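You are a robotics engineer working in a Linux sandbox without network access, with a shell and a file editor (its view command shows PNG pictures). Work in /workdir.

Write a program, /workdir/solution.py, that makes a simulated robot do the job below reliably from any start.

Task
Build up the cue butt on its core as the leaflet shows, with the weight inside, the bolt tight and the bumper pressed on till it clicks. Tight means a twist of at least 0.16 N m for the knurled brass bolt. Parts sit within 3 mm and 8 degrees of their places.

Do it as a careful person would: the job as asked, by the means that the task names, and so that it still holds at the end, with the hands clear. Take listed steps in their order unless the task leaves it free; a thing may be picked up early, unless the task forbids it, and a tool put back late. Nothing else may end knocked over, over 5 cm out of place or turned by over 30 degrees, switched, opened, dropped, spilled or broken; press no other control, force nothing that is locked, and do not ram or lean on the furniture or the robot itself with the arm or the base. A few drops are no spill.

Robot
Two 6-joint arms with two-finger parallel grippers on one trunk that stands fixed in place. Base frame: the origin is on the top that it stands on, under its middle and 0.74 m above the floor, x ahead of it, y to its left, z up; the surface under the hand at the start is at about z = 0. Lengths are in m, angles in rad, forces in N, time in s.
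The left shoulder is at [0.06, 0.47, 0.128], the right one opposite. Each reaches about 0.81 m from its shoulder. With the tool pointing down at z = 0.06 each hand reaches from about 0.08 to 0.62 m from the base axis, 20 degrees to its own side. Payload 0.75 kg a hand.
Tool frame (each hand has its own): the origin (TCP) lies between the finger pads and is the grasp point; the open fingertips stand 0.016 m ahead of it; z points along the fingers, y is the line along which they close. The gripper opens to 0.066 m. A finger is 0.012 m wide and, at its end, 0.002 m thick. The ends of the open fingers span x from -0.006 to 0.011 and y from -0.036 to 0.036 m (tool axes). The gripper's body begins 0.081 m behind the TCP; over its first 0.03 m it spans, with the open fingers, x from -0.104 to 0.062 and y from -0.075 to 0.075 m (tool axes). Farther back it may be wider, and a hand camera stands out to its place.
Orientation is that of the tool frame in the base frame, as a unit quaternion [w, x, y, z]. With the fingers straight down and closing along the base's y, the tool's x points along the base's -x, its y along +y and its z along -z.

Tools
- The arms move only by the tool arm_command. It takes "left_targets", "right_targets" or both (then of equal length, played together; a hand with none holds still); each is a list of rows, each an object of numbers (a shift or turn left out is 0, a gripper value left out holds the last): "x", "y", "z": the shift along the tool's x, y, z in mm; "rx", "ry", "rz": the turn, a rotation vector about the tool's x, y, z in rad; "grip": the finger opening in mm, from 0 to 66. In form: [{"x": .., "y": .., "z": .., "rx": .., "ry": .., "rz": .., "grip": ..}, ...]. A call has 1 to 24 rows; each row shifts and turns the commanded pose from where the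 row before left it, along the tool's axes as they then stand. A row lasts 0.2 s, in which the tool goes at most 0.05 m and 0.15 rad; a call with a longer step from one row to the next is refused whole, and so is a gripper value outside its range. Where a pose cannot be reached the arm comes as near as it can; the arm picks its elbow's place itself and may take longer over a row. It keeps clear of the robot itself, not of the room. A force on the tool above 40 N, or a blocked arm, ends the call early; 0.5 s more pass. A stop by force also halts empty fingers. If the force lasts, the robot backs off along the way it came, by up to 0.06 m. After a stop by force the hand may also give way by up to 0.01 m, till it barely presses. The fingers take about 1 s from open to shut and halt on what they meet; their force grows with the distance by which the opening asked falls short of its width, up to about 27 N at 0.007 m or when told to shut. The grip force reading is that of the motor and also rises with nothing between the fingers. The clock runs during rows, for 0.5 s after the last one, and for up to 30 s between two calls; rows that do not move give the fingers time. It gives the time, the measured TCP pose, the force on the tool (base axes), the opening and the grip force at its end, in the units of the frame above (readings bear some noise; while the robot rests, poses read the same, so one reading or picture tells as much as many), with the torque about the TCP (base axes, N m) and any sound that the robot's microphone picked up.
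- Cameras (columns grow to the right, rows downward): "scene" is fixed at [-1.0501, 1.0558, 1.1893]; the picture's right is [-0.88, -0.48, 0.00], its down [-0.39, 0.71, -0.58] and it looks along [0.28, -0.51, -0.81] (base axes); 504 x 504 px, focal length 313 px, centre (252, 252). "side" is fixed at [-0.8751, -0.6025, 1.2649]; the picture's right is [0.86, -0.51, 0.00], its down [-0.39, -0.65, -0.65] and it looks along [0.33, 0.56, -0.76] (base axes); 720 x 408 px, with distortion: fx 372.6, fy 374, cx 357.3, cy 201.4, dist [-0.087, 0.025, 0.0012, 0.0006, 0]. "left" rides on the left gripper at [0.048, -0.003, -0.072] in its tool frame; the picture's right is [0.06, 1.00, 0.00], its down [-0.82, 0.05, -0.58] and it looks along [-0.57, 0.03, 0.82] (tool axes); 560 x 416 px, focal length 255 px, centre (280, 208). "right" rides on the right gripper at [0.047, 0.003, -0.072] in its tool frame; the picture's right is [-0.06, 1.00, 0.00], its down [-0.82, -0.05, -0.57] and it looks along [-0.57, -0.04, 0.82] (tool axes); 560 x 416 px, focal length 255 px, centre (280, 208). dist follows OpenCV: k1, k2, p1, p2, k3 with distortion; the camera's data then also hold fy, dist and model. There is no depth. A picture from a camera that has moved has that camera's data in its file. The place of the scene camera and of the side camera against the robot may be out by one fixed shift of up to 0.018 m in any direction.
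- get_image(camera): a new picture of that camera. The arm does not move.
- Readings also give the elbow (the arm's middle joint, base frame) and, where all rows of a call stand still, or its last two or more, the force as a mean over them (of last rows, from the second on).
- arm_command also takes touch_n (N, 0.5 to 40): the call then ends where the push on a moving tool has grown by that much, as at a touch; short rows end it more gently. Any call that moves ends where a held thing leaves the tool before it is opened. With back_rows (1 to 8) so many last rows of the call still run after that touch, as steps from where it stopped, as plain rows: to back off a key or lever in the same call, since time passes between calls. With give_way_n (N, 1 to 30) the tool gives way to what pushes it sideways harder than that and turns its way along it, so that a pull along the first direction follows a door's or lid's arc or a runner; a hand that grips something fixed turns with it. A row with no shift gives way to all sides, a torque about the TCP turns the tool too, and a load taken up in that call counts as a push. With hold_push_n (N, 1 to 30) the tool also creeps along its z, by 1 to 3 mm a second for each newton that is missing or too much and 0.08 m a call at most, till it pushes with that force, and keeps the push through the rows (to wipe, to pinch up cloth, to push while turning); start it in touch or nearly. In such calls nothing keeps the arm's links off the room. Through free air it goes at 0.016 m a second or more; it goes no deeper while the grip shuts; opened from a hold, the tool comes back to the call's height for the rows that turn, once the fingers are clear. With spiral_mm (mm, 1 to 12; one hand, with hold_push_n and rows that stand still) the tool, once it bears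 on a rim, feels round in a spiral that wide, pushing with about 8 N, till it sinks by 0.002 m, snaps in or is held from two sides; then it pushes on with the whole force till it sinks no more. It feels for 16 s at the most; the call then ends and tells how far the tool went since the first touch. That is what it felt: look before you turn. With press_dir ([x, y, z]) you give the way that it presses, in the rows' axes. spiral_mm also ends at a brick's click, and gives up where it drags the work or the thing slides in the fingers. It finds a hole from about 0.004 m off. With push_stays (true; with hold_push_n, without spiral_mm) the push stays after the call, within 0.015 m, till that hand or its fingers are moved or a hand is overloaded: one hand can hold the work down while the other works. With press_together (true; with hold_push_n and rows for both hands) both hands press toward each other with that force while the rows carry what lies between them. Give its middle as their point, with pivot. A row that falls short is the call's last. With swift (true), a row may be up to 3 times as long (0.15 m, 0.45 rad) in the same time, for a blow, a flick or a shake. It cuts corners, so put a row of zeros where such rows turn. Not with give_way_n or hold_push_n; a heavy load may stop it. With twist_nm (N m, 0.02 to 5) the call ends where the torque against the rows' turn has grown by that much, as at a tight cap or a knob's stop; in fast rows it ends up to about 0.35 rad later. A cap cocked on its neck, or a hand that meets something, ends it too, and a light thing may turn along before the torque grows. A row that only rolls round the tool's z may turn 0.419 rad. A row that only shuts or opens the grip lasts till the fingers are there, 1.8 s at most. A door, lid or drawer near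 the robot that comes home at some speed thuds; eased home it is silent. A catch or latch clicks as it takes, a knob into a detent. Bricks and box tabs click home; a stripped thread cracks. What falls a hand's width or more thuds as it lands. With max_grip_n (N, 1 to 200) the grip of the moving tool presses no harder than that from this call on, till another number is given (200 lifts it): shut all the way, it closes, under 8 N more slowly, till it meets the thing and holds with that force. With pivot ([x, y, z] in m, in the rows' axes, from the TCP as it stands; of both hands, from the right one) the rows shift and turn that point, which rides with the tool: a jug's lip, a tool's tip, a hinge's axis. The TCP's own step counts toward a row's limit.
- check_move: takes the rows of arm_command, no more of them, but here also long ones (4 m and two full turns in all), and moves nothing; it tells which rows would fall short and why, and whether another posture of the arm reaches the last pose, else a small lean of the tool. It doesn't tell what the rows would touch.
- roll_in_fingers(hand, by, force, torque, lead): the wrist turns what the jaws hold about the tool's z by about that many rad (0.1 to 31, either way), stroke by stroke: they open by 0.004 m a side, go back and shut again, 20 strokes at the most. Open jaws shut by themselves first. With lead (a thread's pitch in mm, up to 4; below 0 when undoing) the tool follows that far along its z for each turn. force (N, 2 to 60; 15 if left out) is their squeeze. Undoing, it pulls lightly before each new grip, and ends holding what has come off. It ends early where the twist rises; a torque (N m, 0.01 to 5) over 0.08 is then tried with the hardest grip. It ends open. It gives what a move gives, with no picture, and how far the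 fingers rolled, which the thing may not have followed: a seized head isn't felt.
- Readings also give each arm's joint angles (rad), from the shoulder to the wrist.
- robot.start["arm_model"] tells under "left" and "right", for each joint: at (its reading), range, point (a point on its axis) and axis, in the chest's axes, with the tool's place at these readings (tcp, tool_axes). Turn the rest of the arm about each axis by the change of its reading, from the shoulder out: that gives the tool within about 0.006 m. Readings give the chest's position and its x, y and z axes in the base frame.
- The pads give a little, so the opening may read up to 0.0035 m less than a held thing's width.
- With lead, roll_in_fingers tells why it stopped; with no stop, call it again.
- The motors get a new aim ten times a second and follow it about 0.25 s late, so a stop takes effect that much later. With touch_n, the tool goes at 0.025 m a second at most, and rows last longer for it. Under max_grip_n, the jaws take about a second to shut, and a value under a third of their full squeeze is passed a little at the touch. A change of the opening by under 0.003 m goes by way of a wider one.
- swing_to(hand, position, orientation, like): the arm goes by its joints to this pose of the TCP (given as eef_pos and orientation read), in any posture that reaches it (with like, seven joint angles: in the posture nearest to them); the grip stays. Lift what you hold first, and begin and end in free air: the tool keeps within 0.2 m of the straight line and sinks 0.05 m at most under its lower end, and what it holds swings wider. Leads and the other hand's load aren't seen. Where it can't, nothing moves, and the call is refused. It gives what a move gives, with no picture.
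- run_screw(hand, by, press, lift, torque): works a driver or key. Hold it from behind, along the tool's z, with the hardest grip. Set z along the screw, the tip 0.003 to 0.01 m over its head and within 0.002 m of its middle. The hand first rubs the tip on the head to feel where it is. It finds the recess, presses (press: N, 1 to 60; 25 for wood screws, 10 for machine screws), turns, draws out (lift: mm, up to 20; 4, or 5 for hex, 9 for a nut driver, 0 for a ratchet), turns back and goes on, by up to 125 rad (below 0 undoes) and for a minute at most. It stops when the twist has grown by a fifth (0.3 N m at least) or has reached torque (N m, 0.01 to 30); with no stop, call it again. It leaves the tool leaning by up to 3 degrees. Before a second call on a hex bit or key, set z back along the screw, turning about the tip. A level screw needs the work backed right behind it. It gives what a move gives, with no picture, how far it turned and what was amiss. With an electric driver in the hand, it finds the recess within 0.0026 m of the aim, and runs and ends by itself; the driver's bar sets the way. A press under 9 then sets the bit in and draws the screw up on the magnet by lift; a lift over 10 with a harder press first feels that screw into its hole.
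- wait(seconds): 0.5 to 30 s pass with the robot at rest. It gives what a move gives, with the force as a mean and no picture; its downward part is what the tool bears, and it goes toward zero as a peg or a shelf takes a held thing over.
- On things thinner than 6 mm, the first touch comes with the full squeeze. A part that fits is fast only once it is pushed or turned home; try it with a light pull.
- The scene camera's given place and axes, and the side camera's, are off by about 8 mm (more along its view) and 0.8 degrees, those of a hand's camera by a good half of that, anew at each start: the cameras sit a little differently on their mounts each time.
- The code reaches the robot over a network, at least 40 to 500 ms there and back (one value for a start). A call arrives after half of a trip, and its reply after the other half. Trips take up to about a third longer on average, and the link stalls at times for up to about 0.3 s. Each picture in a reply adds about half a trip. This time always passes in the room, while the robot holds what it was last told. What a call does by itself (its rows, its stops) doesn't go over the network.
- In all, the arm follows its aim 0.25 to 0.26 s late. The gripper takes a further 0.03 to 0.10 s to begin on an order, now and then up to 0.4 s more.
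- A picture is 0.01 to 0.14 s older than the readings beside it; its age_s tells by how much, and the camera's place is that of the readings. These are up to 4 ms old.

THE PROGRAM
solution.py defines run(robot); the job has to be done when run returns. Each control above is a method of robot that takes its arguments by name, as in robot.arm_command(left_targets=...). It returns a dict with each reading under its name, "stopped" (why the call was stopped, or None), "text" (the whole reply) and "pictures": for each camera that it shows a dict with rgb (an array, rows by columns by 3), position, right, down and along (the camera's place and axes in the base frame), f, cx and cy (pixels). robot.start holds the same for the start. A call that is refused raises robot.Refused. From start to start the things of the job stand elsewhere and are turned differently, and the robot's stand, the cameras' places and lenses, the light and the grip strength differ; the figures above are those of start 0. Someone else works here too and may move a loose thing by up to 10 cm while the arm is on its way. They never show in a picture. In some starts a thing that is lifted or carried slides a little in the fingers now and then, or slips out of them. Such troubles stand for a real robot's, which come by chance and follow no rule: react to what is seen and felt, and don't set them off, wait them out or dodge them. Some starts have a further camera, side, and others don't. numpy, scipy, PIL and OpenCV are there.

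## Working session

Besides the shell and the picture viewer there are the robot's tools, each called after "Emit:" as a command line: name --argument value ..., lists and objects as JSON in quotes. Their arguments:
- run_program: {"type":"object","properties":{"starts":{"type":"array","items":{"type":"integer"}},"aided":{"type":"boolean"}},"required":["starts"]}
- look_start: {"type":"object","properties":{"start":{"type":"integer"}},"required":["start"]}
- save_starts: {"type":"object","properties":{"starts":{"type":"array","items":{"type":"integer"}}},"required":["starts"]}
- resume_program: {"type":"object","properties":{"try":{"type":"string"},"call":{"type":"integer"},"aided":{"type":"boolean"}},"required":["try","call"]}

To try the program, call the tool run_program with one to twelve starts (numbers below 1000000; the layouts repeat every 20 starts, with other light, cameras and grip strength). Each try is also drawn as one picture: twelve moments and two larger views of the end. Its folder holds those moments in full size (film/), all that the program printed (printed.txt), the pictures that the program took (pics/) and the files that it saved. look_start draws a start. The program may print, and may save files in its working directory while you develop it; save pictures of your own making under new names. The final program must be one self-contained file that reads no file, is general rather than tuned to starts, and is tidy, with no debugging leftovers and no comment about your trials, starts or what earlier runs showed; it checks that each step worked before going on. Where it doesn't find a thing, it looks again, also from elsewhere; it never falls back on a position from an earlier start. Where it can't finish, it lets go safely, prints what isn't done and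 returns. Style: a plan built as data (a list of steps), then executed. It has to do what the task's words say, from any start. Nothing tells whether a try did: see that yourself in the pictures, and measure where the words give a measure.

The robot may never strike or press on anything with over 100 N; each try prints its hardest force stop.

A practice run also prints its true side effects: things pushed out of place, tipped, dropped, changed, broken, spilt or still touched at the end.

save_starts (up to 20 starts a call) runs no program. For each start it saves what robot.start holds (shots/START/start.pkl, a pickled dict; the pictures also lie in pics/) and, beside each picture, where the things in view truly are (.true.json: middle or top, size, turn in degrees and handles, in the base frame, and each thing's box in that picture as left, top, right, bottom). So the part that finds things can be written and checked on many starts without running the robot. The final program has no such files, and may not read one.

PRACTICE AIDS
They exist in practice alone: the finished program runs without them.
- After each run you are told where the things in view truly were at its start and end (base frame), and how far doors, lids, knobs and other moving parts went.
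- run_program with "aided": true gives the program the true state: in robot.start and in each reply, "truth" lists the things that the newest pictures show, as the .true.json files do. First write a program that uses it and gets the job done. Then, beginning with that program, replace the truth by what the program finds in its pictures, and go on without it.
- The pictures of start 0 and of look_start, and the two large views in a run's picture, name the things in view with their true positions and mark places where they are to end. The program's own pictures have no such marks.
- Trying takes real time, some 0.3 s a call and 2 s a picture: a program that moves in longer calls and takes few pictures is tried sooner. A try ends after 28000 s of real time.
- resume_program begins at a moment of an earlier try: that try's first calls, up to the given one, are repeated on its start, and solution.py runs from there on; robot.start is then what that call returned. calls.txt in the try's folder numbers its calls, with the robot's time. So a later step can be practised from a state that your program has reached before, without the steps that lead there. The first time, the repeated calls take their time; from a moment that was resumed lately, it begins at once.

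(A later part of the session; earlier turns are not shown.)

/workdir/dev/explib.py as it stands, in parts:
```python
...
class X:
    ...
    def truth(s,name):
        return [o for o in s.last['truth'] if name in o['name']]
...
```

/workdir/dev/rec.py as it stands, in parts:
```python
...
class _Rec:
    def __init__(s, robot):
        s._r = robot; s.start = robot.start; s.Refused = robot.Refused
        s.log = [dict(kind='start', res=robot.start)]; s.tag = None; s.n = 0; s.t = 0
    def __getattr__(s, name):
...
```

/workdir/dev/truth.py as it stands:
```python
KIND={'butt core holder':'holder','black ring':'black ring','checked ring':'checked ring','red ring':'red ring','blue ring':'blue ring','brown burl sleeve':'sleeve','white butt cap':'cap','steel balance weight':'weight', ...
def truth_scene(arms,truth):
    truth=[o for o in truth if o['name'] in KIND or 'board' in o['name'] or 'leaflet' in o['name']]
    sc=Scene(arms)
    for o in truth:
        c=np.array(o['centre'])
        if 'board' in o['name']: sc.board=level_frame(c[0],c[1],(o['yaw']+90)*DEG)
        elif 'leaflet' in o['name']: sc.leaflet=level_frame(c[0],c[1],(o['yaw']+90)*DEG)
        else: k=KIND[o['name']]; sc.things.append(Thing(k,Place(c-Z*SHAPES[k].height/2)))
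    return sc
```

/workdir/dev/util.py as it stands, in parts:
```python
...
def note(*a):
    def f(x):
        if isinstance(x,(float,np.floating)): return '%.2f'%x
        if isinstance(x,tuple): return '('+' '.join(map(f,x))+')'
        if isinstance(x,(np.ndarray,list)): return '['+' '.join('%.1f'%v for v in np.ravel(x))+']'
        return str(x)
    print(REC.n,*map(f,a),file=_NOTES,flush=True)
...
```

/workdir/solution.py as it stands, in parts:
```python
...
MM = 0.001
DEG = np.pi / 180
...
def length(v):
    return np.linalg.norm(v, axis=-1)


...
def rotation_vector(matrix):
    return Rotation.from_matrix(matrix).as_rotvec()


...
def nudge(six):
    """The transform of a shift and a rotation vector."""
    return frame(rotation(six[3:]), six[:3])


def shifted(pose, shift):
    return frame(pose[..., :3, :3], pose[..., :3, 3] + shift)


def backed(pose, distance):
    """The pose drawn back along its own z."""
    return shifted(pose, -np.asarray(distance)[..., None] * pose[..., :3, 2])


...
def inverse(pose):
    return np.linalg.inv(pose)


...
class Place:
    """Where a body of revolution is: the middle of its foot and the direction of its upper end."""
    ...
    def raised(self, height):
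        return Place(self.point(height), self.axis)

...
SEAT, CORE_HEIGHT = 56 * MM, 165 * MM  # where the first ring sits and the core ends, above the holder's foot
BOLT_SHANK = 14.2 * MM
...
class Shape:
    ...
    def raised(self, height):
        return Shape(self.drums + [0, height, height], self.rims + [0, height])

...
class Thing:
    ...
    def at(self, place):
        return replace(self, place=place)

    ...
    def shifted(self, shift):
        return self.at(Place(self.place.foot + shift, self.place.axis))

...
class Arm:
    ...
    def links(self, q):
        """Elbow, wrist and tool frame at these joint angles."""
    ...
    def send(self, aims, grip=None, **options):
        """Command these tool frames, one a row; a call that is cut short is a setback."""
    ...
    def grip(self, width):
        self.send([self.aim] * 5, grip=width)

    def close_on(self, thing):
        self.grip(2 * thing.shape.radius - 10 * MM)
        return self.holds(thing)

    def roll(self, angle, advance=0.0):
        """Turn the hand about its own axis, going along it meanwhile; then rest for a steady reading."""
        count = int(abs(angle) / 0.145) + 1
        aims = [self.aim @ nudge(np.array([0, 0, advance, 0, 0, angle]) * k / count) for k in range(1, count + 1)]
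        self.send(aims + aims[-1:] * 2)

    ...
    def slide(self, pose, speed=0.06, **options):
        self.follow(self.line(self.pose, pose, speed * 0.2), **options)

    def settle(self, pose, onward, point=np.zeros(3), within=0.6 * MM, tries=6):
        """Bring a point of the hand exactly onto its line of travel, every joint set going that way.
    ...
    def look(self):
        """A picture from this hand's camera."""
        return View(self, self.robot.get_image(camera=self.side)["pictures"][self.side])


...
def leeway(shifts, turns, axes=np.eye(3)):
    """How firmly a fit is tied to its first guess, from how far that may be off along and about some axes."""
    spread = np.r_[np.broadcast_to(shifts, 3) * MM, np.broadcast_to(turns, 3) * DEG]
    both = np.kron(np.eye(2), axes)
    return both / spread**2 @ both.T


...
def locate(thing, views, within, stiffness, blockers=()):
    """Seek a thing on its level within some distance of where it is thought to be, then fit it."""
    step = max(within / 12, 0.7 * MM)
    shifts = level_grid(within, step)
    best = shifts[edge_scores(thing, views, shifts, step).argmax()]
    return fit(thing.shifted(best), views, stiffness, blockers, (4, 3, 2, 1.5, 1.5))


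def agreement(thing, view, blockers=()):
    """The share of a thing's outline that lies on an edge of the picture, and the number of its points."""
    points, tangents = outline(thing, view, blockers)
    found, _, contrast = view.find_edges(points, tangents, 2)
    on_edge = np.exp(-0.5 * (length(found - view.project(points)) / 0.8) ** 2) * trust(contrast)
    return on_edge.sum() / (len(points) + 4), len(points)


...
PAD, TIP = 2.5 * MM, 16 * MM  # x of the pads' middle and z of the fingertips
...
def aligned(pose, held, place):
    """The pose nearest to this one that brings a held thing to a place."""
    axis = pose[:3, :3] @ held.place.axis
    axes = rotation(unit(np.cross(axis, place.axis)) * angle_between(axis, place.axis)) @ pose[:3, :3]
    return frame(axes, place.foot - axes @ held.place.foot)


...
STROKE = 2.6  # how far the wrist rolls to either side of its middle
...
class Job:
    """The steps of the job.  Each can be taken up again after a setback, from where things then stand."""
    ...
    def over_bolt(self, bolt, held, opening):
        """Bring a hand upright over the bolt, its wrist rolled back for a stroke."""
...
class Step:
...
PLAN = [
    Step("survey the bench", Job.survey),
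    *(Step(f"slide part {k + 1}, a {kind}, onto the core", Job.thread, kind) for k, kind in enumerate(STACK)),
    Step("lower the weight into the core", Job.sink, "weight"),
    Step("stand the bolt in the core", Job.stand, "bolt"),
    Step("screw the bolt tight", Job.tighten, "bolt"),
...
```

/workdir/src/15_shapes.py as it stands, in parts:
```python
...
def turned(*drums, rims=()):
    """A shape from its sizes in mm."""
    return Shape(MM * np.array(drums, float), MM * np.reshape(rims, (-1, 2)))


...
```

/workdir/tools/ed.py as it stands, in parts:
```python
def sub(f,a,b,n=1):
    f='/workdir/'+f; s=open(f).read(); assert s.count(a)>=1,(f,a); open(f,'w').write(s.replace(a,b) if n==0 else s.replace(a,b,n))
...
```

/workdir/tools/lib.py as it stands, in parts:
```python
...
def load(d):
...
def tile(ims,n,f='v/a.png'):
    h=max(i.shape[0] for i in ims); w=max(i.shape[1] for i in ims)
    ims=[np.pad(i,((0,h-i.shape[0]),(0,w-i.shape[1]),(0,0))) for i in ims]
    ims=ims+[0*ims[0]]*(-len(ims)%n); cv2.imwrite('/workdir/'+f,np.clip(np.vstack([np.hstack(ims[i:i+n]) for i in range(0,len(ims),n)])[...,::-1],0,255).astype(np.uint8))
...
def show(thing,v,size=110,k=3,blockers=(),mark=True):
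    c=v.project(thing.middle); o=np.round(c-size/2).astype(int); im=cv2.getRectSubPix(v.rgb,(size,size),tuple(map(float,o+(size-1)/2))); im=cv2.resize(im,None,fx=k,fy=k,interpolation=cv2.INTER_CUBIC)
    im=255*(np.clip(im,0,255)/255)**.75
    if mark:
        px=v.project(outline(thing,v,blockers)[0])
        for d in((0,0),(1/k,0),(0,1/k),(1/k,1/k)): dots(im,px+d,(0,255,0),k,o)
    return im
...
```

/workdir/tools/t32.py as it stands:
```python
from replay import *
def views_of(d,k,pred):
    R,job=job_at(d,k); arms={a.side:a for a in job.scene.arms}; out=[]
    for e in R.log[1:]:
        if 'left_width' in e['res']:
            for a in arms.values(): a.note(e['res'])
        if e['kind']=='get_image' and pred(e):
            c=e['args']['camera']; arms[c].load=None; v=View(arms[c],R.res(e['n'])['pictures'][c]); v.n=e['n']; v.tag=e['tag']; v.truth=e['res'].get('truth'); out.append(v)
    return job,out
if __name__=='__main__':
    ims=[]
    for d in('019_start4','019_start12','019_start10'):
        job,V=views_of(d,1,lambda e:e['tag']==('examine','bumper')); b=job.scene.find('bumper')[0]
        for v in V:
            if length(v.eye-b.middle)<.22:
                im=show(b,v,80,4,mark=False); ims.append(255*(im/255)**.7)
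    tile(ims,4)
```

```bash
cd /workdir; cat > dev/exp1.py <<'E'

def relax(self, sink=0.0):
    self.way = np.zeros(6)
    self.send([shifted(self.links(self.read_joints + self.lag)[2], -sink * Z)] * 2)
def st(arm):
    r=arm.reply; s=arm.side; T={KIND.get(o['name']):o for o in r.get('truth',[])}
    f=lambda k:'%s %s t%s'%(T[k]['yaw'],np.round(np.array(T[k]['centre'])*1e3),T[k]['tilt']) if k in T else None
    return 'q5 %.2f tz %.2f F %s w %.1f g %.0f p %s bolt %s holder %s'%(arm.read_joints[5],arm.twist,r.get(s+'_mean force') or r[s+'_ft_force'],arm.width/MM,r[s+'_gripper_force'],np.round(arm.pose[:3,3]/MM,1),f('bolt'),f('holder'))
def twist_roll(arm,angle,nm,step=0.145,adv=0):
    count=int(abs(angle)/step)+1; done=0
    for first in range(0,count,24):
        n=min(24,count-first)
        rows=[dict(rz=angle/count,z=adv/MM/count)]*n
        r=arm.robot.arm_command(**{arm.side+'_targets':rows},twist_nm=nm); arm.note(r)
        if r['stopped']:
            note('stop',r['stopped']); arm.aim=arm.read_pose; return True
        arm.aim=arm.aim@nudge(np.array([0,0,adv,0,0,angle])*n/count)
    return False
def tighten(self, kind):
    holder = self.scene.holder
    bolt = Thing(kind, holder.place.raised(CORE_HEIGHT - 6 * MM))
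    held = bolt.at(Place(Z * (TIP + BOLT_SHANK + 2.5 * MM), -Z))
    opening = 2 * bolt.shape.radius + 12 * MM
    arm = self.over_bolt(bolt, held, opening)
    note('slack',arm.slack[:3,3]/MM,rotation_vector(arm.slack[:3,:3])/DEG,arm.lag*1e3)
    for _ in range(12):
        arm.roll(0.15)
        view = arm.look()
        bolt = locate(bolt, [view], 6 * MM, leeway((2, 2, 4), 0.3))
        holder.place = Place(np.r_[bolt.place.foot[:2], holder.place.foot[2]])
        gap = bolt.place.foot[2] + BOLT_SHANK - holder.place.foot[2] - self.seat
        pose = aligned(arm.pose, held, Place(bolt.place.foot))
        off = (inverse(arm.pose) @ pose)[:3, 3]
        note("stroke gap", gap / MM, agreement(bolt, view), "off", off / MM, st(arm))
        if max(length(off[:2]), abs(off[2])) > 2 * MM:
            arm.slide(backed(arm.pose, max(15 * MM - off[2], 1 * MM)))
            arm.settle(backed(pose, 12 * MM), -Z)
            arm.slide(pose, 0.03)
            note('slid',st(arm))
        relax(arm); note('relaxed',st(arm))
        arm.close_on(bolt); note('shut',st(arm))
        arm.send([shifted(arm.aim,-4*MM*Z)]*2); note('pressed',st(arm))
        stop=twist_roll(arm,STROKE-arm.read_joints[5],0.11,adv=1.2*MM); note('rolled',st(arm))
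        if stop and gap<2*MM:
            for nm in (0.12,0.16,0.2,0.25,0.3):
                relax(arm); arm.roll(-0.03); note('back',st(arm))
                stop=twist_roll(arm,0.4,nm,0.05); note('try',nm,stop,st(arm))
            relax(arm)
            r=arm.robot.roll_in_fingers(hand=arm.side,by=1.0,force=27,torque=0.2,lead=1.5); arm.note(r); note(r['stopped'],r['text'][-500:],st(arm))
            raise SystemError
        relax(arm)
        arm.grip(opening)
        arm.roll(-STROKE - arm.read_joints[5])
Job.tighten=tighten
PLAN[12]=Step('t',tighten,'bolt')
E
cat > tools/mkx.sh <<'E'
#!/bin/bash
# mkx.sh EXP RUN/sK : development build with an experiment
cd /workdir
cat src/*.py dev/truth.py dev/util.py dev/$1.py > solution.py; [ -n "$2" ] && echo "RESUME='$2'" >> solution.py; cat dev/rec.py >> solution.py
python -m py_compile solution.py
E
chmod +x tools/mkx.sh; tools/mkx.sh exp1 020_start4/s12
```

```text
(no output)
```

Emit:
resume_program --try "020_start4" --call 432 --aided true

```text
start 4: the program ran to its end; ended at 1015 s after 0 calls; force stops 0; side effects: none; picture: runs/021_start4/film.png
truly, at the start (base frame, m): butt core holder middle [0.203, -0.01, 0.092], turned -90.0 degrees; black ring middle [0.168, 0.105, 0.02], turned -90.0 degrees; checked ring middle [0.168, 0.168, 0.021], turned -90.0 degrees; black ring middle [0.233, 0.105, 0.02], turned -90.0 degrees; brown burl sleeve middle [0.056, 0.099, 0.025], turned 73.0 degrees; black ring middle [0.168, -0.125, 0.02], turned -90.0 degrees; checked ring middle [0.168, -0.188, 0.021], turned -90.0 degrees; black ring middle [0.233, -0.125, 0.02], turned -90.0 degrees; red ring middle [0.233, 0.168, 0.02], turned -90.0 degrees; white butt cap middle [0.323, -0.238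, 0.015], turned -116.0 degrees; steel balance weight middle [0.261, -0.351, 0.02], turned 107.0 degrees; knurled brass bolt middle [0.302, -0.33, 0.013], turned -142.0 degrees; rubber bumper middle [0.353, -0.039, 0.011], turned 40.0 degrees; cue butt board middle [0.218, -0.01, 0.013], turned -90.0 degrees; cue butt leaflet middle [0.466, 0.107, 0.133], turned -91.0 degrees
truly, at the end (base frame, m): butt core holder middle [0.203, -0.01, 0.092], turned -90.0 degrees; black ring middle [0.203, -0.009, 0.067], turned 4.0 degrees; checked ring middle [0.203, -0.009, 0.074], turned -26.0 degrees; black ring middle [0.203, -0.01, 0.08], turned -75.0 degrees; brown burl sleeve middle [0.202, -0.01, 0.108], turned 0.0 degrees; black ring middle [0.203, -0.009, 0.135], turned 168.0 degrees; checked ring middle [0.203, -0.01, 0.141], turned -60.0 degrees; black ring middle [0.202, -0.01, 0.148], turned -49.0 degrees; red ring middle [0.203, -0.01, 0.153], turned -121.0 degrees; white butt cap middle [0.203, -0.01, 0.165], turned -121.0 degrees; steel balance weight middle [0.203, -0.01, 0.139], turned -81.0 degrees; knurled brass bolt middle [0.203, -0.01, 0.184], turned 9.0 degrees; rubber bumper middle [0.353, -0.039, 0.011], turned 40.0 degrees; cue butt board middle [0.218, -0.01, 0.013], turned -90.0 degrees; blue ring middle [0.188, 0.231, 0.02], turned -90.0 degrees; cue butt leaflet middle [0.466, 0.107, 0.133], turned -91.0 degrees
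Traceback (most recent call last):
  File "solution.py", line 2225, in run
    try: _run(REC)
         ~~~~^^^^^
  File "solution.py", line 2078, in run
    job, failures = Job(robot, PARTS), (Setback, robot.Refused)
                    ~~~^^^^^^^^^^^^^^
  File "solution.py", line 1691, in __init__
    self.scene = Scene([Arm(robot, side) for side in ("left", "right")])
                        ~~~^^^^^^^^^^^^^
  File "solution.py", line 281, in __init__
    self.given_mount = inverse(self.read_pose) @ camera_frame(robot.start["pictures"][side])
                                                              ~~~~~~~~~~~~~~~~~~~~~~~^^^^^^
KeyError: 'left'

wall 0 cpu 2 calls 0 sim 0
```

```bash
cd /workdir; python - <<'E'
import sys; sys.path.insert(0,'tools')
from ed import sub
sub('dev/rec.py',"        s.log = [dict(kind='start', res=robot.start)]","""        if RESUME:
            old = _pk.load(open('/workdir/runs/' + RESUME.split('/')[0] + '/log.pkl', 'rb'))
            s.start = dict(old[0]['res'])
            for e in old[1:]:
                if e['n'] <= _pk.load(open('/workdir/runs/' + RESUME + '.pkl', 'rb'))['n'] and e['n'] % 50 == 0: pass
            s.start.update({k: v for k, v in robot.start.items() if k != 'pictures'})
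        s.log = [dict(kind='start', res=robot.start)]""")
sub('dev/rec.py',"""            for e in old[1:]:
                if e['n'] <= _pk.load(open('/workdir/runs/' + RESUME + '.pkl', 'rb'))['n'] and e['n'] % 50 == 0: pass
""","")
E
cat tools/ed.py; tools/mkx.sh exp1 020_start4/s12; grep -n "^43[0-3]" runs/020_start4/calls.txt | cut -c1-150
```

```text
def sub(f,a,b,n=1):
    f='/workdir/'+f; s=open(f).read(); assert s.count(a)>=1,(f,a); open(f,'w').write(s.replace(a,b) if n==0 else s.replace(a,b,n))
def between(f,a,b,new):
    """replace from the start of a up to (not including) b"""
    f='/workdir/'+f; s=open(f).read(); i=s.index(a); j=s.index(b,i+1) if b else len(s); open(f,'w').write(s[:i]+new+s[j:])
430:430 1011.3 s arm_command
431:431 1014.8 s arm_command
432:432 1014.8 s get_image
433:433 1020.5 s arm_command
```

Emit:
resume_program --try "020_start4" --call 432 --aided true

```text
start 4: the program ran to its end; ended at 1380 s after 162 calls; force stops 0; side effects: none; picture: runs/022_start4/film.png
truly, at the start (base frame, m): butt core holder middle [0.203, -0.01, 0.092], turned -90.0 degrees; black ring middle [0.168, 0.105, 0.02], turned -90.0 degrees; checked ring middle [0.168, 0.168, 0.021], turned -90.0 degrees; black ring middle [0.233, 0.105, 0.02], turned -90.0 degrees; brown burl sleeve middle [0.056, 0.099, 0.025], turned 73.0 degrees; black ring middle [0.168, -0.125, 0.02], turned -90.0 degrees; checked ring middle [0.168, -0.188, 0.021], turned -90.0 degrees; black ring middle [0.233, -0.125, 0.02], turned -90.0 degrees; red ring middle [0.233, 0.168, 0.02], turned -90.0 degrees; white butt cap middle [0.323, -0.238, 0.015], turned -116.0 degrees; steel balance weight middle [0.261, -0.351, 0.02], turned 107.0 degrees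; knurled brass bolt middle [0.302, -0.33, 0.013], turned -142.0 degrees; rubber bumper middle [0.353, -0.039, 0.011], turned 40.0 degrees; cue butt board middle [0.218, -0.01, 0.013], turned -90.0 degrees; cue butt leaflet middle [0.466, 0.107, 0.133], turned -91.0 degrees
truly, at the end (base frame, m): butt core holder middle [0.197, -0.007, 0.092], turned -95.0 degrees; black ring middle [0.197, -0.006, 0.067], turned -3.0 degrees; checked ring middle [0.197, -0.006, 0.074], turned -33.0 degrees; black ring middle [0.197, -0.006, 0.08], turned -86.0 degrees; brown burl sleeve middle [0.197, -0.006, 0.108], turned -17.0 degrees; black ring middle [0.197, -0.007, 0.135], turned 89.0 degrees; checked ring middle [0.197, -0.007, 0.142], turned -151.0 degrees; black ring middle [0.197, -0.007, 0.148], turned -151.0 degrees; red ring middle [0.197, -0.007, 0.153], turned 118.0 degrees; white butt cap middle [0.197, -0.007, 0.166], turned 7.0 degrees; knurled brass bolt middle [0.197, -0.007, 0.175], turned -171.0 degrees; rubber bumper middle [0.353, -0.039, 0.011], turned 40.0 degrees; cue butt board middle [0.218, -0.009, 0.013], turned -90.0 degrees; blue ring middle [0.188, 0.232, 0.02], turned -90.0 degrees; cue butt leaflet middle [0.466, 0.107, 0.133], turned -91.0 degrees
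Traceback (most recent call last):
  File "solution.py", line 2229, in run
    try: _run(REC)
         ~~~~^^^^^
  File "solution.py", line 2083, in run
    if not carry_out(job, step, failures):
           ~~~~~~~~~^^^^^^^^^^^^^^^^^^^^^
  File "solution.py", line 2069, in carry_out
    step.action(job, step.part)
    ~~~~~~~~~~~^^^^^^^^^^^^^^^^
  File "solution.py", line 2194, in tighten
    raise SystemError
SystemError

wall 1475 cpu 3 calls 594 sim 1380.0
```

```bash
cd /workdir; cut -c1-200 runs/022_start4/notes.txt | sed 's/bolt /b/; s/holder /h/' | awk 'NR<=32 || NR>62'
```

```text
432 ==== STEP 12 t t 0
436 slack [0.7 -0.1 -0.6] [-0.0 0.2 -0.1] [0.7 -23.6 5.5 -3.9 -9.6 1.0]
438 stroke gap 6.68 (0.64 95) off [-0.4 5.2 27.0] q5 -2.46 tz 0.10 F [-3.93, 14.43, -6.91] w 36.0 g 0 p [208.1 -10.1 228.5] b9.0 [203. -10. 184.] t0 h-90.0 [203. -10.  92.] t0
444 slid q5 -2.47 tz -0.08 F [4.25, -13.27, 3.35] w 36.0 g 0 p [201.9  -7.6 201.6] b9.0 [203. -10. 184.] t0 h-90.0 [203. -10.  92.] t0
445 relaxed q5 -2.47 tz -0.07 F [1.9, -3.0, 0.1] w 36.0 g 0 p [202.2  -7.8 201.1] b9.0 [203. -10. 184.] t0 h-90.0 [203. -10.  92.] t0
446 shut q5 -2.47 tz 0.00 F [-0.45, 3.28, -0.38] w 22.7 g 24 p [203.9  -7.  201.2] b12.0 [203.  -9. 184.] t0 h-90.0 [203. -10.  92.] t0
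447 pressed q5 -2.47 tz -0.01 F [4.5, -11.8, 8.1] w 22.7 g 24 p [203.9  -7.1 201. ] b12.0 [203. -10. 184.] t0 h-90.0 [203. -10.  92.] t0
449 rolled q5 2.60 tz 0.14 F [1.0, -5.1, 2.6] w 22.7 g 24 p [201.9  -7.  200.2] b83.0 [202.  -9. 183.] t0 h-90.0 [202.  -9.  92.] t0
455 stroke gap 6.49 (0.71 118) off [0.0 -2.1 0.1] q5 -2.46 tz 0.06 F [1.12, -4.42, 0.68] w 35.6 g 0 p [201.5  -6.7 201.4] b82.0 [202.  -9. 183.] t0 h-90.0 [202.  -9.  92.] t0
461 slid q5 -2.45 tz 0.06 F [4.97, -15.16, 4.54] w 35.6 g 0 p [203.   -5.7 202.6] b82.0 [202.  -9. 183.] t0 h-90.0 [202.  -9.  92.] t0
462 relaxed q5 -2.45 tz 0.08 F [2.7, -9.8, 3.3] w 35.6 g 0 p [203.1  -6.5 202.4] b82.0 [202.  -9. 183.] t0 h-90.0 [202.  -9.  92.] t0
463 shut q5 -2.45 tz 0.06 F [0.63, -1.02, 0.23] w 22.9 g 26 p [203.7  -6.  202.3] b82.0 [202.  -9. 183.] t0 h-90.0 [202.  -9.  92.] t0
464 pressed q5 -2.45 tz 0.10 F [4.1, -12.9, 8.7] w 22.9 g 25 p [203.8  -6.1 202.2] b82.0 [202.  -9. 183.] t0 h-90.0 [202.  -9.  92.] t0
466 rolled q5 2.60 tz 0.14 F [-0.2, -0.5, 1.6] w 22.9 g 25 p [201.   -6.1 200.9] b153.0 [202.  -9. 181.] t0 h-91.0 [202.  -9.  92.] t0
472 stroke gap 5.92 (0.63 118) off [-0.1 -3.3 0.3] q5 -2.45 tz 0.07 F [-2.27, 6.94, -3.99] w 36.6 g 0 p [199.6  -5.9 201. ] b153.0 [202.  -9. 181.] t0 h-91.0 [202.  -9.  92.] t0
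477 slid q5 -2.45 tz -0.12 F [5.78, -14.68, 4.21] w 36.6 g 0 p [202.8  -6.3 200.8] b153.0 [202.  -9. 181.] t0 h-91.0 [202.  -9.  92.] t0
478 relaxed q5 -2.45 tz 0.08 F [-0.5, 1.7, -3.5] w 36.6 g 0 p [202.5  -5.8 199.8] b153.0 [202.  -9. 181.] t0 h-91.0 [202.  -9.  92.] t0
479 shut q5 -2.45 tz -0.04 F [0.14, 0.8, -0.51] w 22.4 g 26 p [203.3  -5.9 199.9] b153.0 [202.  -9. 181.] t0 h-91.0 [202.  -9.  92.] t0
480 pressed q5 -2.45 tz -0.09 F [5.5, -10.6, 8.0] w 22.4 g 26 p [203.4  -5.9 199.8] b152.0 [202.  -9. 181.] t0 h-91.0 [202.  -9.  92.] t0
482 rolled q5 2.60 tz 0.15 F [-2.2, 3.9, 0.0] w 22.4 g 25 p [200.3  -5.8 198.8] b-138.0 [201.  -8. 180.] t0 h-92.0 [201.  -8.  92.] t0
488 stroke gap 4.43 (0.69 116) off [0.2 -3.0 2.6] q5 -2.46 tz 0.12 F [-0.22, 0.47, -0.9] w 35.4 g 0 p [199.1  -5.1 201.8] b-138.0 [201.  -8. 180.] t0 h-92.0 [201.  -8.  92.] t0
491 slid q5 -2.46 tz -0.12 F [5.87, -15.16, 4.13] w 35.4 g 0 p [200.9  -6.9 200.7] b-138.0 [201.  -8. 180.] t0 h-92.0 [201.  -8.  92.] t0
492 relaxed q5 -2.46 tz 0.01 F [2.7, -9.1, 2.8] w 35.4 g 0 p [201.3  -7.8 200.5] b-138.0 [201.  -8. 180.] t0 h-92.0 [201.  -8.  92.] t0
493 shut q5 -2.46 tz 0.10 F [-0.58, 0.87, 0.44] w 22.5 g 24 p [201.5  -7.2 200.7] b-138.0 [201.  -8. 180.] t0 h-92.0 [201.  -8.  92.] t0
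494 pressed q5 -2.46 tz 0.10 F [3.6, -11.5, 8.5] w 22.5 g 25 p [201.5  -7.2 200.6] b-138.0 [201.  -8. 180.] t0 h-92.0 [201.  -8.  92.] t0
496 rolled q5 2.59 tz 0.09 F [0.8, -5.3, 3.7] w 22.5 g 25 p [201.8  -7.1 199.3] b-67.0 [201.  -8. 179.] t0 h-92.0 [201.  -8.  92.] t0
502 stroke gap 3.41 (0.70 113) off [-0.6 -0.8 4.0] q5 -2.45 tz 0.09 F [0.46, -1.13, -0.32] w 35.6 g 0 p [201.1  -6.7 202.2] b-67.0 [201.  -8. 179.] t0 h-92.0 [201.  -8.  92.] t0
509 slid q5 -2.44 tz -0.05 F [4.66, -13.26, 3.32] w 35.6 g 0 p [200.6  -5.9 198. ] b-67.0 [201.  -8. 179.] t0 h-92.0 [201.  -8.  92.] t0
510 relaxed q5 -2.44 tz -0.05 F [-1.8, 7.8, -4.4] w 35.6 g 0 p [200.1  -4.3 198.3] b-67.0 [201.  -8. 179.] t0 h-92.0 [201.  -8.  92.] t0
511 shut q5 -2.44 tz -0.05 F [-1.71, 7.25, -1.75] w 22.8 g 23 p [202.   -4.8 198.3] b-67.0 [201.  -8. 179.] t0 h-92.0 [201.  -8.  92.] t0
512 pressed q5 -2.44 tz 0.02 F [3.6, -10.8, 8.9] w 22.8 g 23 p [202.1  -5.  198.2] b-67.0 [201.  -8. 179.] t0 h-92.0 [201.  -8.  92.] t0
514 rolled q5 2.60 tz 0.06 F [-0.9, 2.5, -0.1] w 22.8 g 23 p [200.2  -5.1 197.3] b4.0 [201.  -7. 178.] t0 h-92.0 [201.  -7.  92.] t0
583 try 0.16 True q5 -2.06 tz -0.20 F [-0.5, 1.1, -0.2] w 22.9 g 26 p [197.4  -4.9 193.7] b-141.0 [197.  -6. 175.] t0 h-95.0 [197.  -6.  92.] t0
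585 back q5 -2.10 tz -0.23 F [4.1, -10.54, 6.14] w 22.9 g 26 p [197.1  -5.1 193.5] b-141.0 [197.  -6. 175.] t0 h-95.0 [197.  -6.  92.] t0
586 stop stopped in row 4 (left hand): the torque grew by the amount asked; the commanded pose is now the measured one
586 try 0.20 True q5 -2.05 tz -0.22 F [0.1, -0.3, 0.6] w 22.9 g 26 p [197.1  -5.1 193.6] b-141.0 [197.  -6. 175.] t0 h-95.0 [197.  -6.  92.] t0
588 back q5 -2.09 tz -0.21 F [1.97, -3.6, 0.73] w 23.1 g 27 p [196.9  -5.1 193.2] b-141.0 [197.  -6. 175.] t0 h-95.0 [197.  -6.  92.] t0
589 try 0.25 False q5 -1.72 tz 0.32 F [0.9, -2.1, 0.6] w 22.7 g 26 p [194.9  -5.8 193.4] b-141.0 [197.  -6. 175.] t0 h-95.0 [197.  -6.  92.] t0
591 back q5 -1.76 tz -0.17 F [3.17, -7.98, 4.6] w 23.1 g 26 p [195.   -5.8 193.1] b-139.0 [197.  -6. 174.] t0 h-95.0 [197.  -6.  92.] t0
592 try 0.30 False q5 -1.38 tz 0.21 F [2.3, -4.9, 3.6] w 22.7 g 27 p [194.7  -5.1 193. ] b-161.0 [197.  -6. 174.] t0 h-95.0 [197.  -6.  92.] t0
594 the twist at the wrist rose to the torque asked for _orientation: [0.01, 0.025, 1.0, 0.014]
right_ft_force: [0.8, -0.4, 0.1]
right_mean force: [-0.02, -0.22, -0.04]
right_torque: [-0.01, -0.01, 0.01]
right_width: 0.0655
right_gripper_force: 0.1
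right_joint angles: [-0.005, -0.457, 0.0, 1.71, 0.028, 1.869, 0.054]
right_elbow: [-0.0219, -0.4709, 0.42]
chest position: [-0.0001, -0.0002, 0.1279]
chest axes: [[1.0, 0.0, 0.0], [0.0, 1.0, 0.0], [0.0, 0.0, 1.0]]
fingers rolled: 0.297
strokes: 2
stopped: the twist at the wrist rose to the torque asked for q5 -0.66 tz -0.04 F [0.43, -0.81, 0.37] w 36.2 g 0 p [195.9  -4.4 188. ] b-171.0 [197.  -7. 175.] t0 h-95.0 [197.  -7.  92.] t0
```

```bash
cd /workdir; cut -c1-200 runs/022_start4/notes.txt | sed 's/bolt /b/; s/holder /h/' | awk 'NR>=47 && NR<=63'; python - <<'E'
import pickle
log=pickle.load(open('/workdir/runs/022_start4/log.pkl','rb'))
for e in log[1:]:
    if e['n'] in(583,594): print(e['res']['text'][:900]); print([o for o in e['res']['truth'] if 'bolt' in o['name'] or 'cap' in o['name']])
E
```

```text
558 relaxed q5 -2.46 tz 0.02 F [3.3, -11.5, 2.9] w 35.7 g 0 p [201.4  -5.1 192.4] b149.0 [201.  -7. 175.] t0 h-92.0 [201.  -7.  92.] t0
559 shut q5 -2.46 tz -0.08 F [0.79, -0.83, 0.29] w 22.7 g 25 p [202.   -3.9 192.7] b148.0 [201.  -7. 175.] t0 h-92.0 [201.  -7.  92.] t0
560 pressed q5 -2.45 tz -0.05 F [4.4, -11.7, 7.4] w 22.7 g 25 p [202.   -3.9 192.6] b148.0 [201.  -7. 175.] t0 h-92.0 [201.  -7.  92.] t0
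562 rolled q5 2.59 tz 0.18 F [-1.3, 0.0, -0.5] w 22.7 g 26 p [196.6  -3.4 192. ] b-141.0 [197.  -6. 174.] t0 h-95.0 [197.  -6.  92.] t0
568 stroke gap -1.79 (0.68 117) off [-1.4 -2.0 1.2] q5 -2.45 tz 0.05 F [1.51, -6.21, 1.72] w 35.6 g 0 p [195.7  -4.3 194.2] b-141.0 [197.  -6. 175.] t0 h-95.0 [197.  -6.  92.] t0
573 slid q5 -2.45 tz -0.05 F [5.19, -14.41, 3.64] w 35.6 g 0 p [197.3  -3.5 193.8] b-141.0 [197.  -6. 175.] t0 h-95.0 [197.  -6.  92.] t0
574 relaxed q5 -2.45 tz 0.07 F [-1.4, 6.2, -4.3] w 35.6 g 0 p [197.2  -2.4 193.7] b-141.0 [197.  -6. 175.] t0 h-95.0 [197.  -6.  92.] t0
575 shut q5 -2.45 tz 0.05 F [1.27, -2.3, -0.26] w 22.8 g 26 p [198.4  -3.1 194. ] b-141.0 [197.  -6. 175.] t0 h-95.0 [197.  -6.  92.] t0
576 pressed q5 -2.45 tz 0.06 F [5.0, -10.4, 7.9] w 22.8 g 25 p [198.5  -3.1 194. ] b-141.0 [197.  -6. 175.] t0 h-95.0 [197.  -6.  92.] t0
577 stop stopped in row 5 (left hand): the torque grew by the amount asked; the commanded pose is now the measured one
577 rolled q5 -2.05 tz -0.21 F [-0.1, 0.0, 0.8] w 22.9 g 26 p [198.9  -3.8 193.7] b-141.0 [197.  -6. 175.] t0 h-95.0 [197.  -6.  92.] t0
579 back q5 -2.09 tz -0.17 F [3.33, -6.21, 3.69] w 22.8 g 25 p [198.5  -4.  193.6] b-141.0 [197.  -6. 175.] t0 h-95.0 [197.  -6.  92.] t0
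580 stop stopped in row 3 (left hand): the torque grew by the amount asked; the commanded pose is now the measured one
580 try 0.12 True q5 -2.06 tz -0.20 F [0.1, 1.4, 0.9] w 22.9 g 26 p [198.3  -4.1 193.8] b-141.0 [197.  -6. 175.] t0 h-95.0 [197.  -6.  92.] t0
582 back q5 -2.10 tz -0.22 F [3.69, -7.96, 6.13] w 22.9 g 26 p [198.   -4.4 193.7] b-141.0 [197.  -6. 175.] t0 h-95.0 [197.  -6.  92.] t0
583 stop stopped in row 3 (left hand): the torque grew by the amount asked; the commanded pose is now the measured one
583 try 0.16 True q5 -2.06 tz -0.20 F [-0.5, 1.1, -0.2] w 22.9 g 26 p [197.4  -4.9 193.7] b-141.0 [197.  -6. 175.] t0 h-95.0 [197.  -6.  92.] t0
time_s: 1351.3
left_eef_pos: [0.1951, -0.0032, 0.1927]
left_orientation: [-0.02, -0.378, 0.925, -0.008]
left_ft_force: [-0.5, 1.1, -0.2]
left_torque: [0.0, 0.13, -0.2]
left_width: 0.0229
left_gripper_force: 26.2
left_joint angles: [1.276, 0.469, 0.0, 1.023, 0.04, 1.628, 2.056]
left_elbow: [0.1152, 0.2885, 0.3696]
right_eef_pos: [0.2697, -0.4657, 0.3178]
right_orientation: [0.01, 0.025, 1.0, 0.014]
right_ft_force: [0.1, -0.5, -0.2]
right_torque: [0.02, -0.03, 0.01]
right_width: 0.0655
right_gripper_force: 0.1
right_joint angles: [-0.005, -0.457, 0.0, 1.71, 0.028, 1.869, 0.054]
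right_elbow: [-0.0219, -0.4709, 0.42]
left joints allow a turn about the tool's z of: [5.061, -0.873]
chest position: [-0.0001, -0.0002, 0.1279]
chest axes: [[1.0, 0.0, 0.0], [0.0, 1.0, 0.0], [0.0, 0.0, 1.0]]
stopped in row 3 (left hand): the torque grew by the amount asked; the commanded pose is now the measured on
[{'name': 'white butt cap', 'centre': [0.197, -0.006, 0.166], 'size': [0.03, 0.03, 0.02], 'yaw': 19.0, 'tilt': 0, 'foot_top_z': [0.156, 0.176]}, {'name': 'knurled brass bolt', 'centre': [0.197, -0.006, 0.175], 'size': [0.024, 0.024, 0.026], 'yaw': -141.0, 'tilt': 0, 'foot_top_z': [0.162, 0.188]}]
time_s: 1380.0
left_eef_pos: [0.1938, -0.0034, 0.1867]
left_orientation: [0.015, 0.311, 0.95, -0.033]
left_ft_force: [-0.9, -0.9, 0.6]
left_mean force: [0.43, -0.81, 0.37]
left_torque: [-0.05, 0.07, -0.04]
left_width: 0.0362
left_gripper_force: 0.1
left_joint angles: [1.29, 0.424, 0.0, 1.117, 0.014, 1.529, 0.656]
left_elbow: [0.1096, 0.3007, 0.3775]
right_eef_pos: [0.2697, -0.4657, 0.3178]
right_orientation: [0.01, 0.025, 1.0, 0.014]
right_ft_force: [0.8, -0.4, 0.1]
right_mean force: [-0.02, -0.22, -0.04]
right_torque: [-0.01, -0.01, 0.01]
right_width: 0.0655
right_gripper_force: 0.1
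right_joint angles: [-0.005, -0.457, 0.0, 1.71, 0.028, 1.869, 0.054]
right_elbow: [-0.0219, -0.4709, 0.42]
chest position: [-0.0001, -0.0002, 0.1279]
chest axes: [[1.0, 0.0, 0.0], [0.0, 1.0, 0.0], [0.0, 0.0, 1.0]]
fingers rolled: 0.297
strokes: 2
stopped: the twist at the wrist rose to the torque asked for
[{'name': 'white butt cap', 'centre': [0.197, -0.007, 0.166], 'size': [0.03, 0.03, 0.02], 'yaw': 7.0, 'tilt': 0, 'foot_top_z': [0.156, 0.176]}, {'name': 'knurled brass bolt', 'centre': [0.197, -0.007, 0.175], 'size': [0.024, 0.024, 0.026], 'yaw': -171.0, 'tilt': 0, 'foot_top_z': [0.161, 0.188]}]
```

```bash
cd /workdir; cat > tools/t33.py <<'E'
import pickle,sys
d,a0,a1=sys.argv[1],int(sys.argv[2]),int(sys.argv[3]); k=int(sys.argv[4]) if len(sys.argv)>4 else 1
log=pickle.load(open(f'runs/{d}/log.pkl','rb'))
for e in log[1:]:
    if a0<=e['n']<=a1 and e['kind'] in('arm_command','roll_in_fingers') and e['n']%k==0:
        r=e['res']; s='left' if 'left_targets' in e['args'] or e['args'].get('hand')=='left' else 'right'; T={o['name']:o for o in r.get('truth',[])}
        f=lambda k:'%s %d/%.0f'%(k.split()[-1],T[k]['yaw'],T[k]['centre'][2]*1e3) if k in T else ''
        h=T.get('butt core holder')
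        print(e['n'],'q5 %.2f'%-r[s+'_joint angles'][6],'tz %.2f'%r[s+'_torque'][2],'z %.1f'%(r[s+'_eef_pos'][2]*1e3),'w %.1f'%(r[s+'_width']*1e3),*map(f,['knurled brass bolt','white butt cap','red ring','brown burl sleeve']),h and (h['yaw'],h['centre'][:2]),'STOP'*bool(r['stopped']))
E
python tools/t33.py 022_start4 514 594 | grep -v "w 3[56]"; python tools/t33.py 020_start14 790 836 2| grep -v "w 3[56]"
```

```text
514 q5 2.60 tz 0.06 z 196.5 w 22.8 bolt 4/178 cap -122/165 ring -122/153 sleeve -1/108 (-92.0, [0.201, -0.007]) 
515 q5 2.60 tz 0.10 z 196.5 w 22.8 bolt 4/178 cap -122/165 ring -122/153 sleeve -1/108 (-92.0, [0.201, -0.007]) 
528 q5 -2.45 tz 0.09 z 194.6 w 23.0 bolt 4/178 cap -122/165 ring -122/153 sleeve -1/108 (-92.0, [0.201, -0.007]) 
529 q5 -2.45 tz 0.09 z 194.6 w 23.0 bolt 4/178 cap -122/165 ring -122/153 sleeve -1/108 (-92.0, [0.201, -0.007]) 
530 q5 1.00 tz 0.12 z 194.3 w 23.0 bolt 166/177 cap -122/166 ring -122/153 sleeve -1/108 (-92.0, [0.201, -0.007]) 
531 q5 2.59 tz 0.12 z 193.5 w 23.0 bolt 76/177 cap -122/166 ring -122/153 sleeve -1/108 (-92.0, [0.201, -0.007]) 
532 q5 2.59 tz 0.07 z 193.5 w 23.0 bolt 75/177 cap -122/166 ring -122/153 sleeve -1/108 (-92.0, [0.201, -0.007]) 
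542 q5 -2.45 tz -0.10 z 195.5 w 22.4 bolt 76/177 cap -109/166 ring -121/153 sleeve -1/108 (-92.0, [0.201, -0.007]) 
543 q5 -2.45 tz -0.10 z 195.3 w 22.4 bolt 77/177 cap -109/166 ring -121/153 sleeve -1/108 (-92.0, [0.201, -0.007]) 
544 q5 1.01 tz 0.11 z 194.4 w 22.4 bolt -121/176 cap -109/166 ring -121/153 sleeve -1/108 (-92.0, [0.201, -0.007]) 
545 q5 2.59 tz 0.15 z 194.1 w 22.4 bolt 149/175 cap -109/166 ring -121/153 sleeve -1/108 (-92.0, [0.201, -0.007]) 
546 q5 2.60 tz -0.04 z 194.2 w 22.4 bolt 149/175 cap -109/166 ring -121/153 sleeve -1/108 (-92.0, [0.201, -0.007]) 
559 q5 -2.46 tz -0.08 z 191.9 w 22.7 bolt 148/175 cap -107/166 ring -119/153 sleeve -1/108 (-92.0, [0.201, -0.007]) 
560 q5 -2.46 tz -0.05 z 191.9 w 22.7 bolt 148/175 cap -107/166 ring -119/153 sleeve -1/108 (-92.0, [0.201, -0.007]) 
561 q5 1.00 tz 0.18 z 191.6 w 22.7 bolt -50/175 cap 76/165 ring 140/153 sleeve -8/108 (-95.0, [0.197, -0.006]) 
562 q5 2.59 tz 0.18 z 191.3 w 22.7 bolt -141/174 cap 18/165 ring 121/153 sleeve -16/108 (-95.0, [0.197, -0.006]) 
563 q5 2.59 tz -0.07 z 191.3 w 22.7 bolt -141/174 cap 18/165 ring 121/153 sleeve -16/108 (-95.0, [0.197, -0.006]) 
575 q5 -2.44 tz 0.05 z 193.3 w 22.8 bolt -141/175 cap 18/166 ring 122/153 sleeve -16/108 (-95.0, [0.197, -0.006]) 
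576 q5 -2.44 tz 0.06 z 193.2 w 22.8 bolt -141/175 cap 18/166 ring 122/153 sleeve -16/108 (-95.0, [0.197, -0.006]) 
577 q5 -2.05 tz -0.21 z 192.9 w 22.9 bolt -141/175 cap 18/166 ring 122/153 sleeve -16/108 (-95.0, [0.197, -0.006]) STOP
578 q5 -2.06 tz -0.08 z 192.8 w 22.8 bolt -141/175 cap 18/166 ring 122/153 sleeve -16/108 (-95.0, [0.197, -0.006]) 
579 q5 -2.09 tz -0.17 z 192.7 w 22.8 bolt -141/175 cap 18/166 ring 122/153 sleeve -16/108 (-95.0, [0.197, -0.006]) 
580 q5 -2.06 tz -0.20 z 192.9 w 22.9 bolt -141/175 cap 18/166 ring 122/153 sleeve -16/108 (-95.0, [0.197, -0.006]) STOP
581 q5 -2.07 tz -0.17 z 192.8 w 22.9 bolt -141/175 cap 19/166 ring 122/153 sleeve -16/108 (-95.0, [0.197, -0.006]) 
582 q5 -2.10 tz -0.22 z 192.7 w 22.9 bolt -141/175 cap 19/166 ring 122/153 sleeve -16/108 (-95.0, [0.197, -0.006]) 
583 q5 -2.06 tz -0.20 z 192.7 w 22.9 bolt -141/175 cap 19/166 ring 122/153 sleeve -16/108 (-95.0, [0.197, -0.006]) STOP
584 q5 -2.07 tz -0.08 z 192.6 w 22.9 bolt -141/175 cap 19/166 ring 122/153 sleeve -16/108 (-95.0, [0.197, -0.006]) 
585 q5 -2.10 tz -0.23 z 192.5 w 22.9 bolt -141/175 cap 19/166 ring 122/153 sleeve -16/108 (-95.0, [0.197, -0.006]) 
586 q5 -2.05 tz -0.22 z 192.5 w 22.9 bolt -141/175 cap 19/166 ring 122/153 sleeve -16/108 (-95.0, [0.197, -0.006]) STOP
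587 q5 -2.06 tz -0.15 z 192.3 w 23.0 bolt -141/175 cap 19/166 ring 122/153 sleeve -16/108 (-95.0, [0.197, -0.006]) 
588 q5 -2.09 tz -0.21 z 192.1 w 23.1 bolt -141/175 cap 19/166 ring 122/153 sleeve -16/108 (-95.0, [0.197, -0.006]) 
589 q5 -1.72 tz 0.32 z 192.3 w 22.7 bolt -141/175 cap 18/166 ring 122/153 sleeve -16/108 (-95.0, [0.197, -0.006]) 
590 q5 -1.74 tz -0.15 z 191.9 w 23.1 bolt -141/174 cap 19/165 ring 122/153 sleeve -16/108 (-95.0, [0.197, -0.006]) 
591 q5 -1.76 tz -0.17 z 191.9 w 23.1 bolt -139/174 cap 19/165 ring 122/153 sleeve -16/108 (-95.0, [0.197, -0.006]) 
592 q5 -1.38 tz 0.21 z 191.8 w 22.7 bolt -161/174 cap 16/165 ring 119/153 sleeve -16/108 (-95.0, [0.197, -0.006]) 
593 q5 -1.40 tz -0.13 z 191.6 w 22.9 bolt -161/174 cap 17/165 ring 120/153 sleeve -16/108 (-95.0, [0.197, -0.006]) 
794 q5 -2.44 tz 0.07 z 197.3 w 22.4 bolt -122/177 cap 117/166 ring 57/153 sleeve -103/108 (-92.0, [0.299, 0.044]) 
796 q5 -1.90 tz 0.14 z 197.2 w 22.4 bolt -153/176 cap 117/166 ring 57/153 sleeve -103/108 (-92.0, [0.299, 0.044]) 
798 q5 -1.33 tz 0.13 z 197.1 w 22.4 bolt 175/176 cap 117/166 ring 57/154 sleeve -104/108 (-92.0, [0.299, 0.045]) 
800 q5 -0.77 tz 0.08 z 196.8 w 22.4 bolt 143/176 cap 117/166 ring 57/154 sleeve -104/108 (-92.0, [0.299, 0.045]) 
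802 q5 -0.21 tz 0.13 z 197.1 w 22.4 bolt 111/176 cap 117/166 ring 57/154 sleeve -104/108 (-92.0, [0.298, 0.045]) 
804 q5 0.35 tz 0.11 z 197.0 w 22.4 bolt 78/176 cap 116/166 ring 56/154 sleeve -104/109 (-92.0, [0.298, 0.046]) 
806 q5 0.90 tz 0.08 z 196.7 w 22.4 bolt 47/176 cap 116/166 ring 56/154 sleeve -105/108 (-93.0, [0.297, 0.045]) 
808 q5 1.47 tz 0.09 z 196.5 w 22.4 bolt 15/176 cap 115/166 ring 55/153 sleeve -105/108 (-93.0, [0.297, 0.045]) 
810 q5 2.03 tz 0.15 z 196.3 w 22.4 bolt -18/175 cap 115/166 ring 55/153 sleeve -105/108 (-93.0, [0.297, 0.045]) 
812 q5 2.59 tz 0.13 z 196.4 w 22.4 bolt -49/175 cap 115/166 ring 55/153 sleeve -105/108 (-93.0, [0.297, 0.045]) 
824 q5 -2.44 tz -0.02 z 196.0 w 22.7 bolt -49/175 cap 115/166 ring 55/153 sleeve -105/108 (-93.0, [0.297, 0.045]) 
826 q5 -1.89 tz 0.11 z 196.0 w 22.7 bolt -80/175 cap 115/166 ring 55/153 sleeve -105/108 (-93.0, [0.297, 0.045]) 
828 q5 -1.34 tz 0.07 z 195.8 w 22.7 bolt -112/175 cap 115/166 ring 55/153 sleeve -105/108 (-93.0, [0.297, 0.045]) 
830 q5 -0.77 tz 0.11 z 195.7 w 22.7 bolt -144/175 cap 115/166 ring 55/153 sleeve -105/108 (-93.0, [0.297, 0.045]) 
832 q5 -0.22 tz 0.11 z 195.6 w 22.7 bolt -176/175 cap 115/166 ring 55/153 sleeve -105/108 (-94.0, [0.297, 0.045]) 
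834 q5 0.34 tz 0.27 z 195.4 w 22.3 bolt 158/175 cap 114/166 ring 54/153 sleeve -105/108 (-94.0, [0.297, 0.045]) 
836 q5 0.58 tz 0.25 z 195.5 w 22.5 bolt 155/175 cap 113/166 ring 53/153 sleeve -106/108 (-94.0, [0.296, 0.045]) 
```

```bash
cd /workdir; cat > tools/t52.py <<'E'
from t32 import *
data=[]
for d in ('020_start4','020_start17','020_start1','020_start14','020_start16','020_start18'):
    job,V=views_of(d,12,lambda e:e['tag']==('stroke','bolt'))
    for v in V[:9]:
        T=[o for o in v.truth if 'bolt' in o['name']]
        if T: data.append((d,v,np.array(T[0]['centre']),job))
for r,rc,top in((12,11,26.1),(11.7,11,26.1),(11.7,10.7,26.1),(11.5,10.7,26.1),(11.7,None,26.1)):
    sh=turned((4,0,2.6),(4.9,2.6,14.2),(r,14.2,25.1 if rc else top),rims=[(rc,top)] if rc else [(3,0)])
    out={}
    for d,v,c,job in data:
        g=Thing('bolt',Place(c-Z*.013),sh); b=locate(g,[v],6*MM,leeway((2,2,4),.3))
        out.setdefault(d,[]).append([*((b.middle-c)/MM),agreement(b,v)[0]*10])
    print(r,rc,*['%s %s s%.1f'%(d[9:],np.round(np.median(o,0)[2:],1),np.std(o,0)[2]) for d,o in out.items()])
ims=[show(locate(Thing('bolt',Place(c-Z*.013)),[v],6*MM,leeway((2,2,4),.3)),v,60,4) for d,v,c,job in data[1::7]]
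tile(ims,4)
E
cd tools; python t52.py 2>&1 | tail
```

```text
12 11 4 [-1.2  6.7] s0.3 17 [-1.3  6.4] s0.6 1 [-0.7  6.6] s0.4 14 [-0.8  7.1] s0.5 16 [-0.6  6.5] s0.3 18 [-1.   7.2] s0.3
11.7 11 4 [0.4 6.8] s0.5 17 [0.4 6.4] s0.7 1 [0.6 6.5] s0.3 14 [0.  6.5] s0.6 16 [0.9 6.6] s0.3 18 [0.2 6.8] s0.3
11.7 10.7 4 [0.4 6.7] s0.3 17 [0.2 6.4] s0.4 1 [1.1 6.6] s0.3 14 [0.6 7.1] s0.3 16 [1.2 6.5] s0.3 18 [0.5 7.1] s0.3
11.5 10.7 4 [1.4 6.8] s0.5 17 [1.2 6.6] s0.4 1 [2.  6.5] s0.3 14 [1.1 6.8] s0.4 16 [2.4 6.4] s0.3 18 [1.5 7.1] s0.3
11.7 None 4 [-1.4  7. ] s0.9 17 [-1.6  7. ] s0.8 1 [-1.6  5.7] s0.5 14 [-1.4  6.4] s0.4 16 [-0.7  6.5] s0.6 18 [-1.6  6.4] s0.4
```

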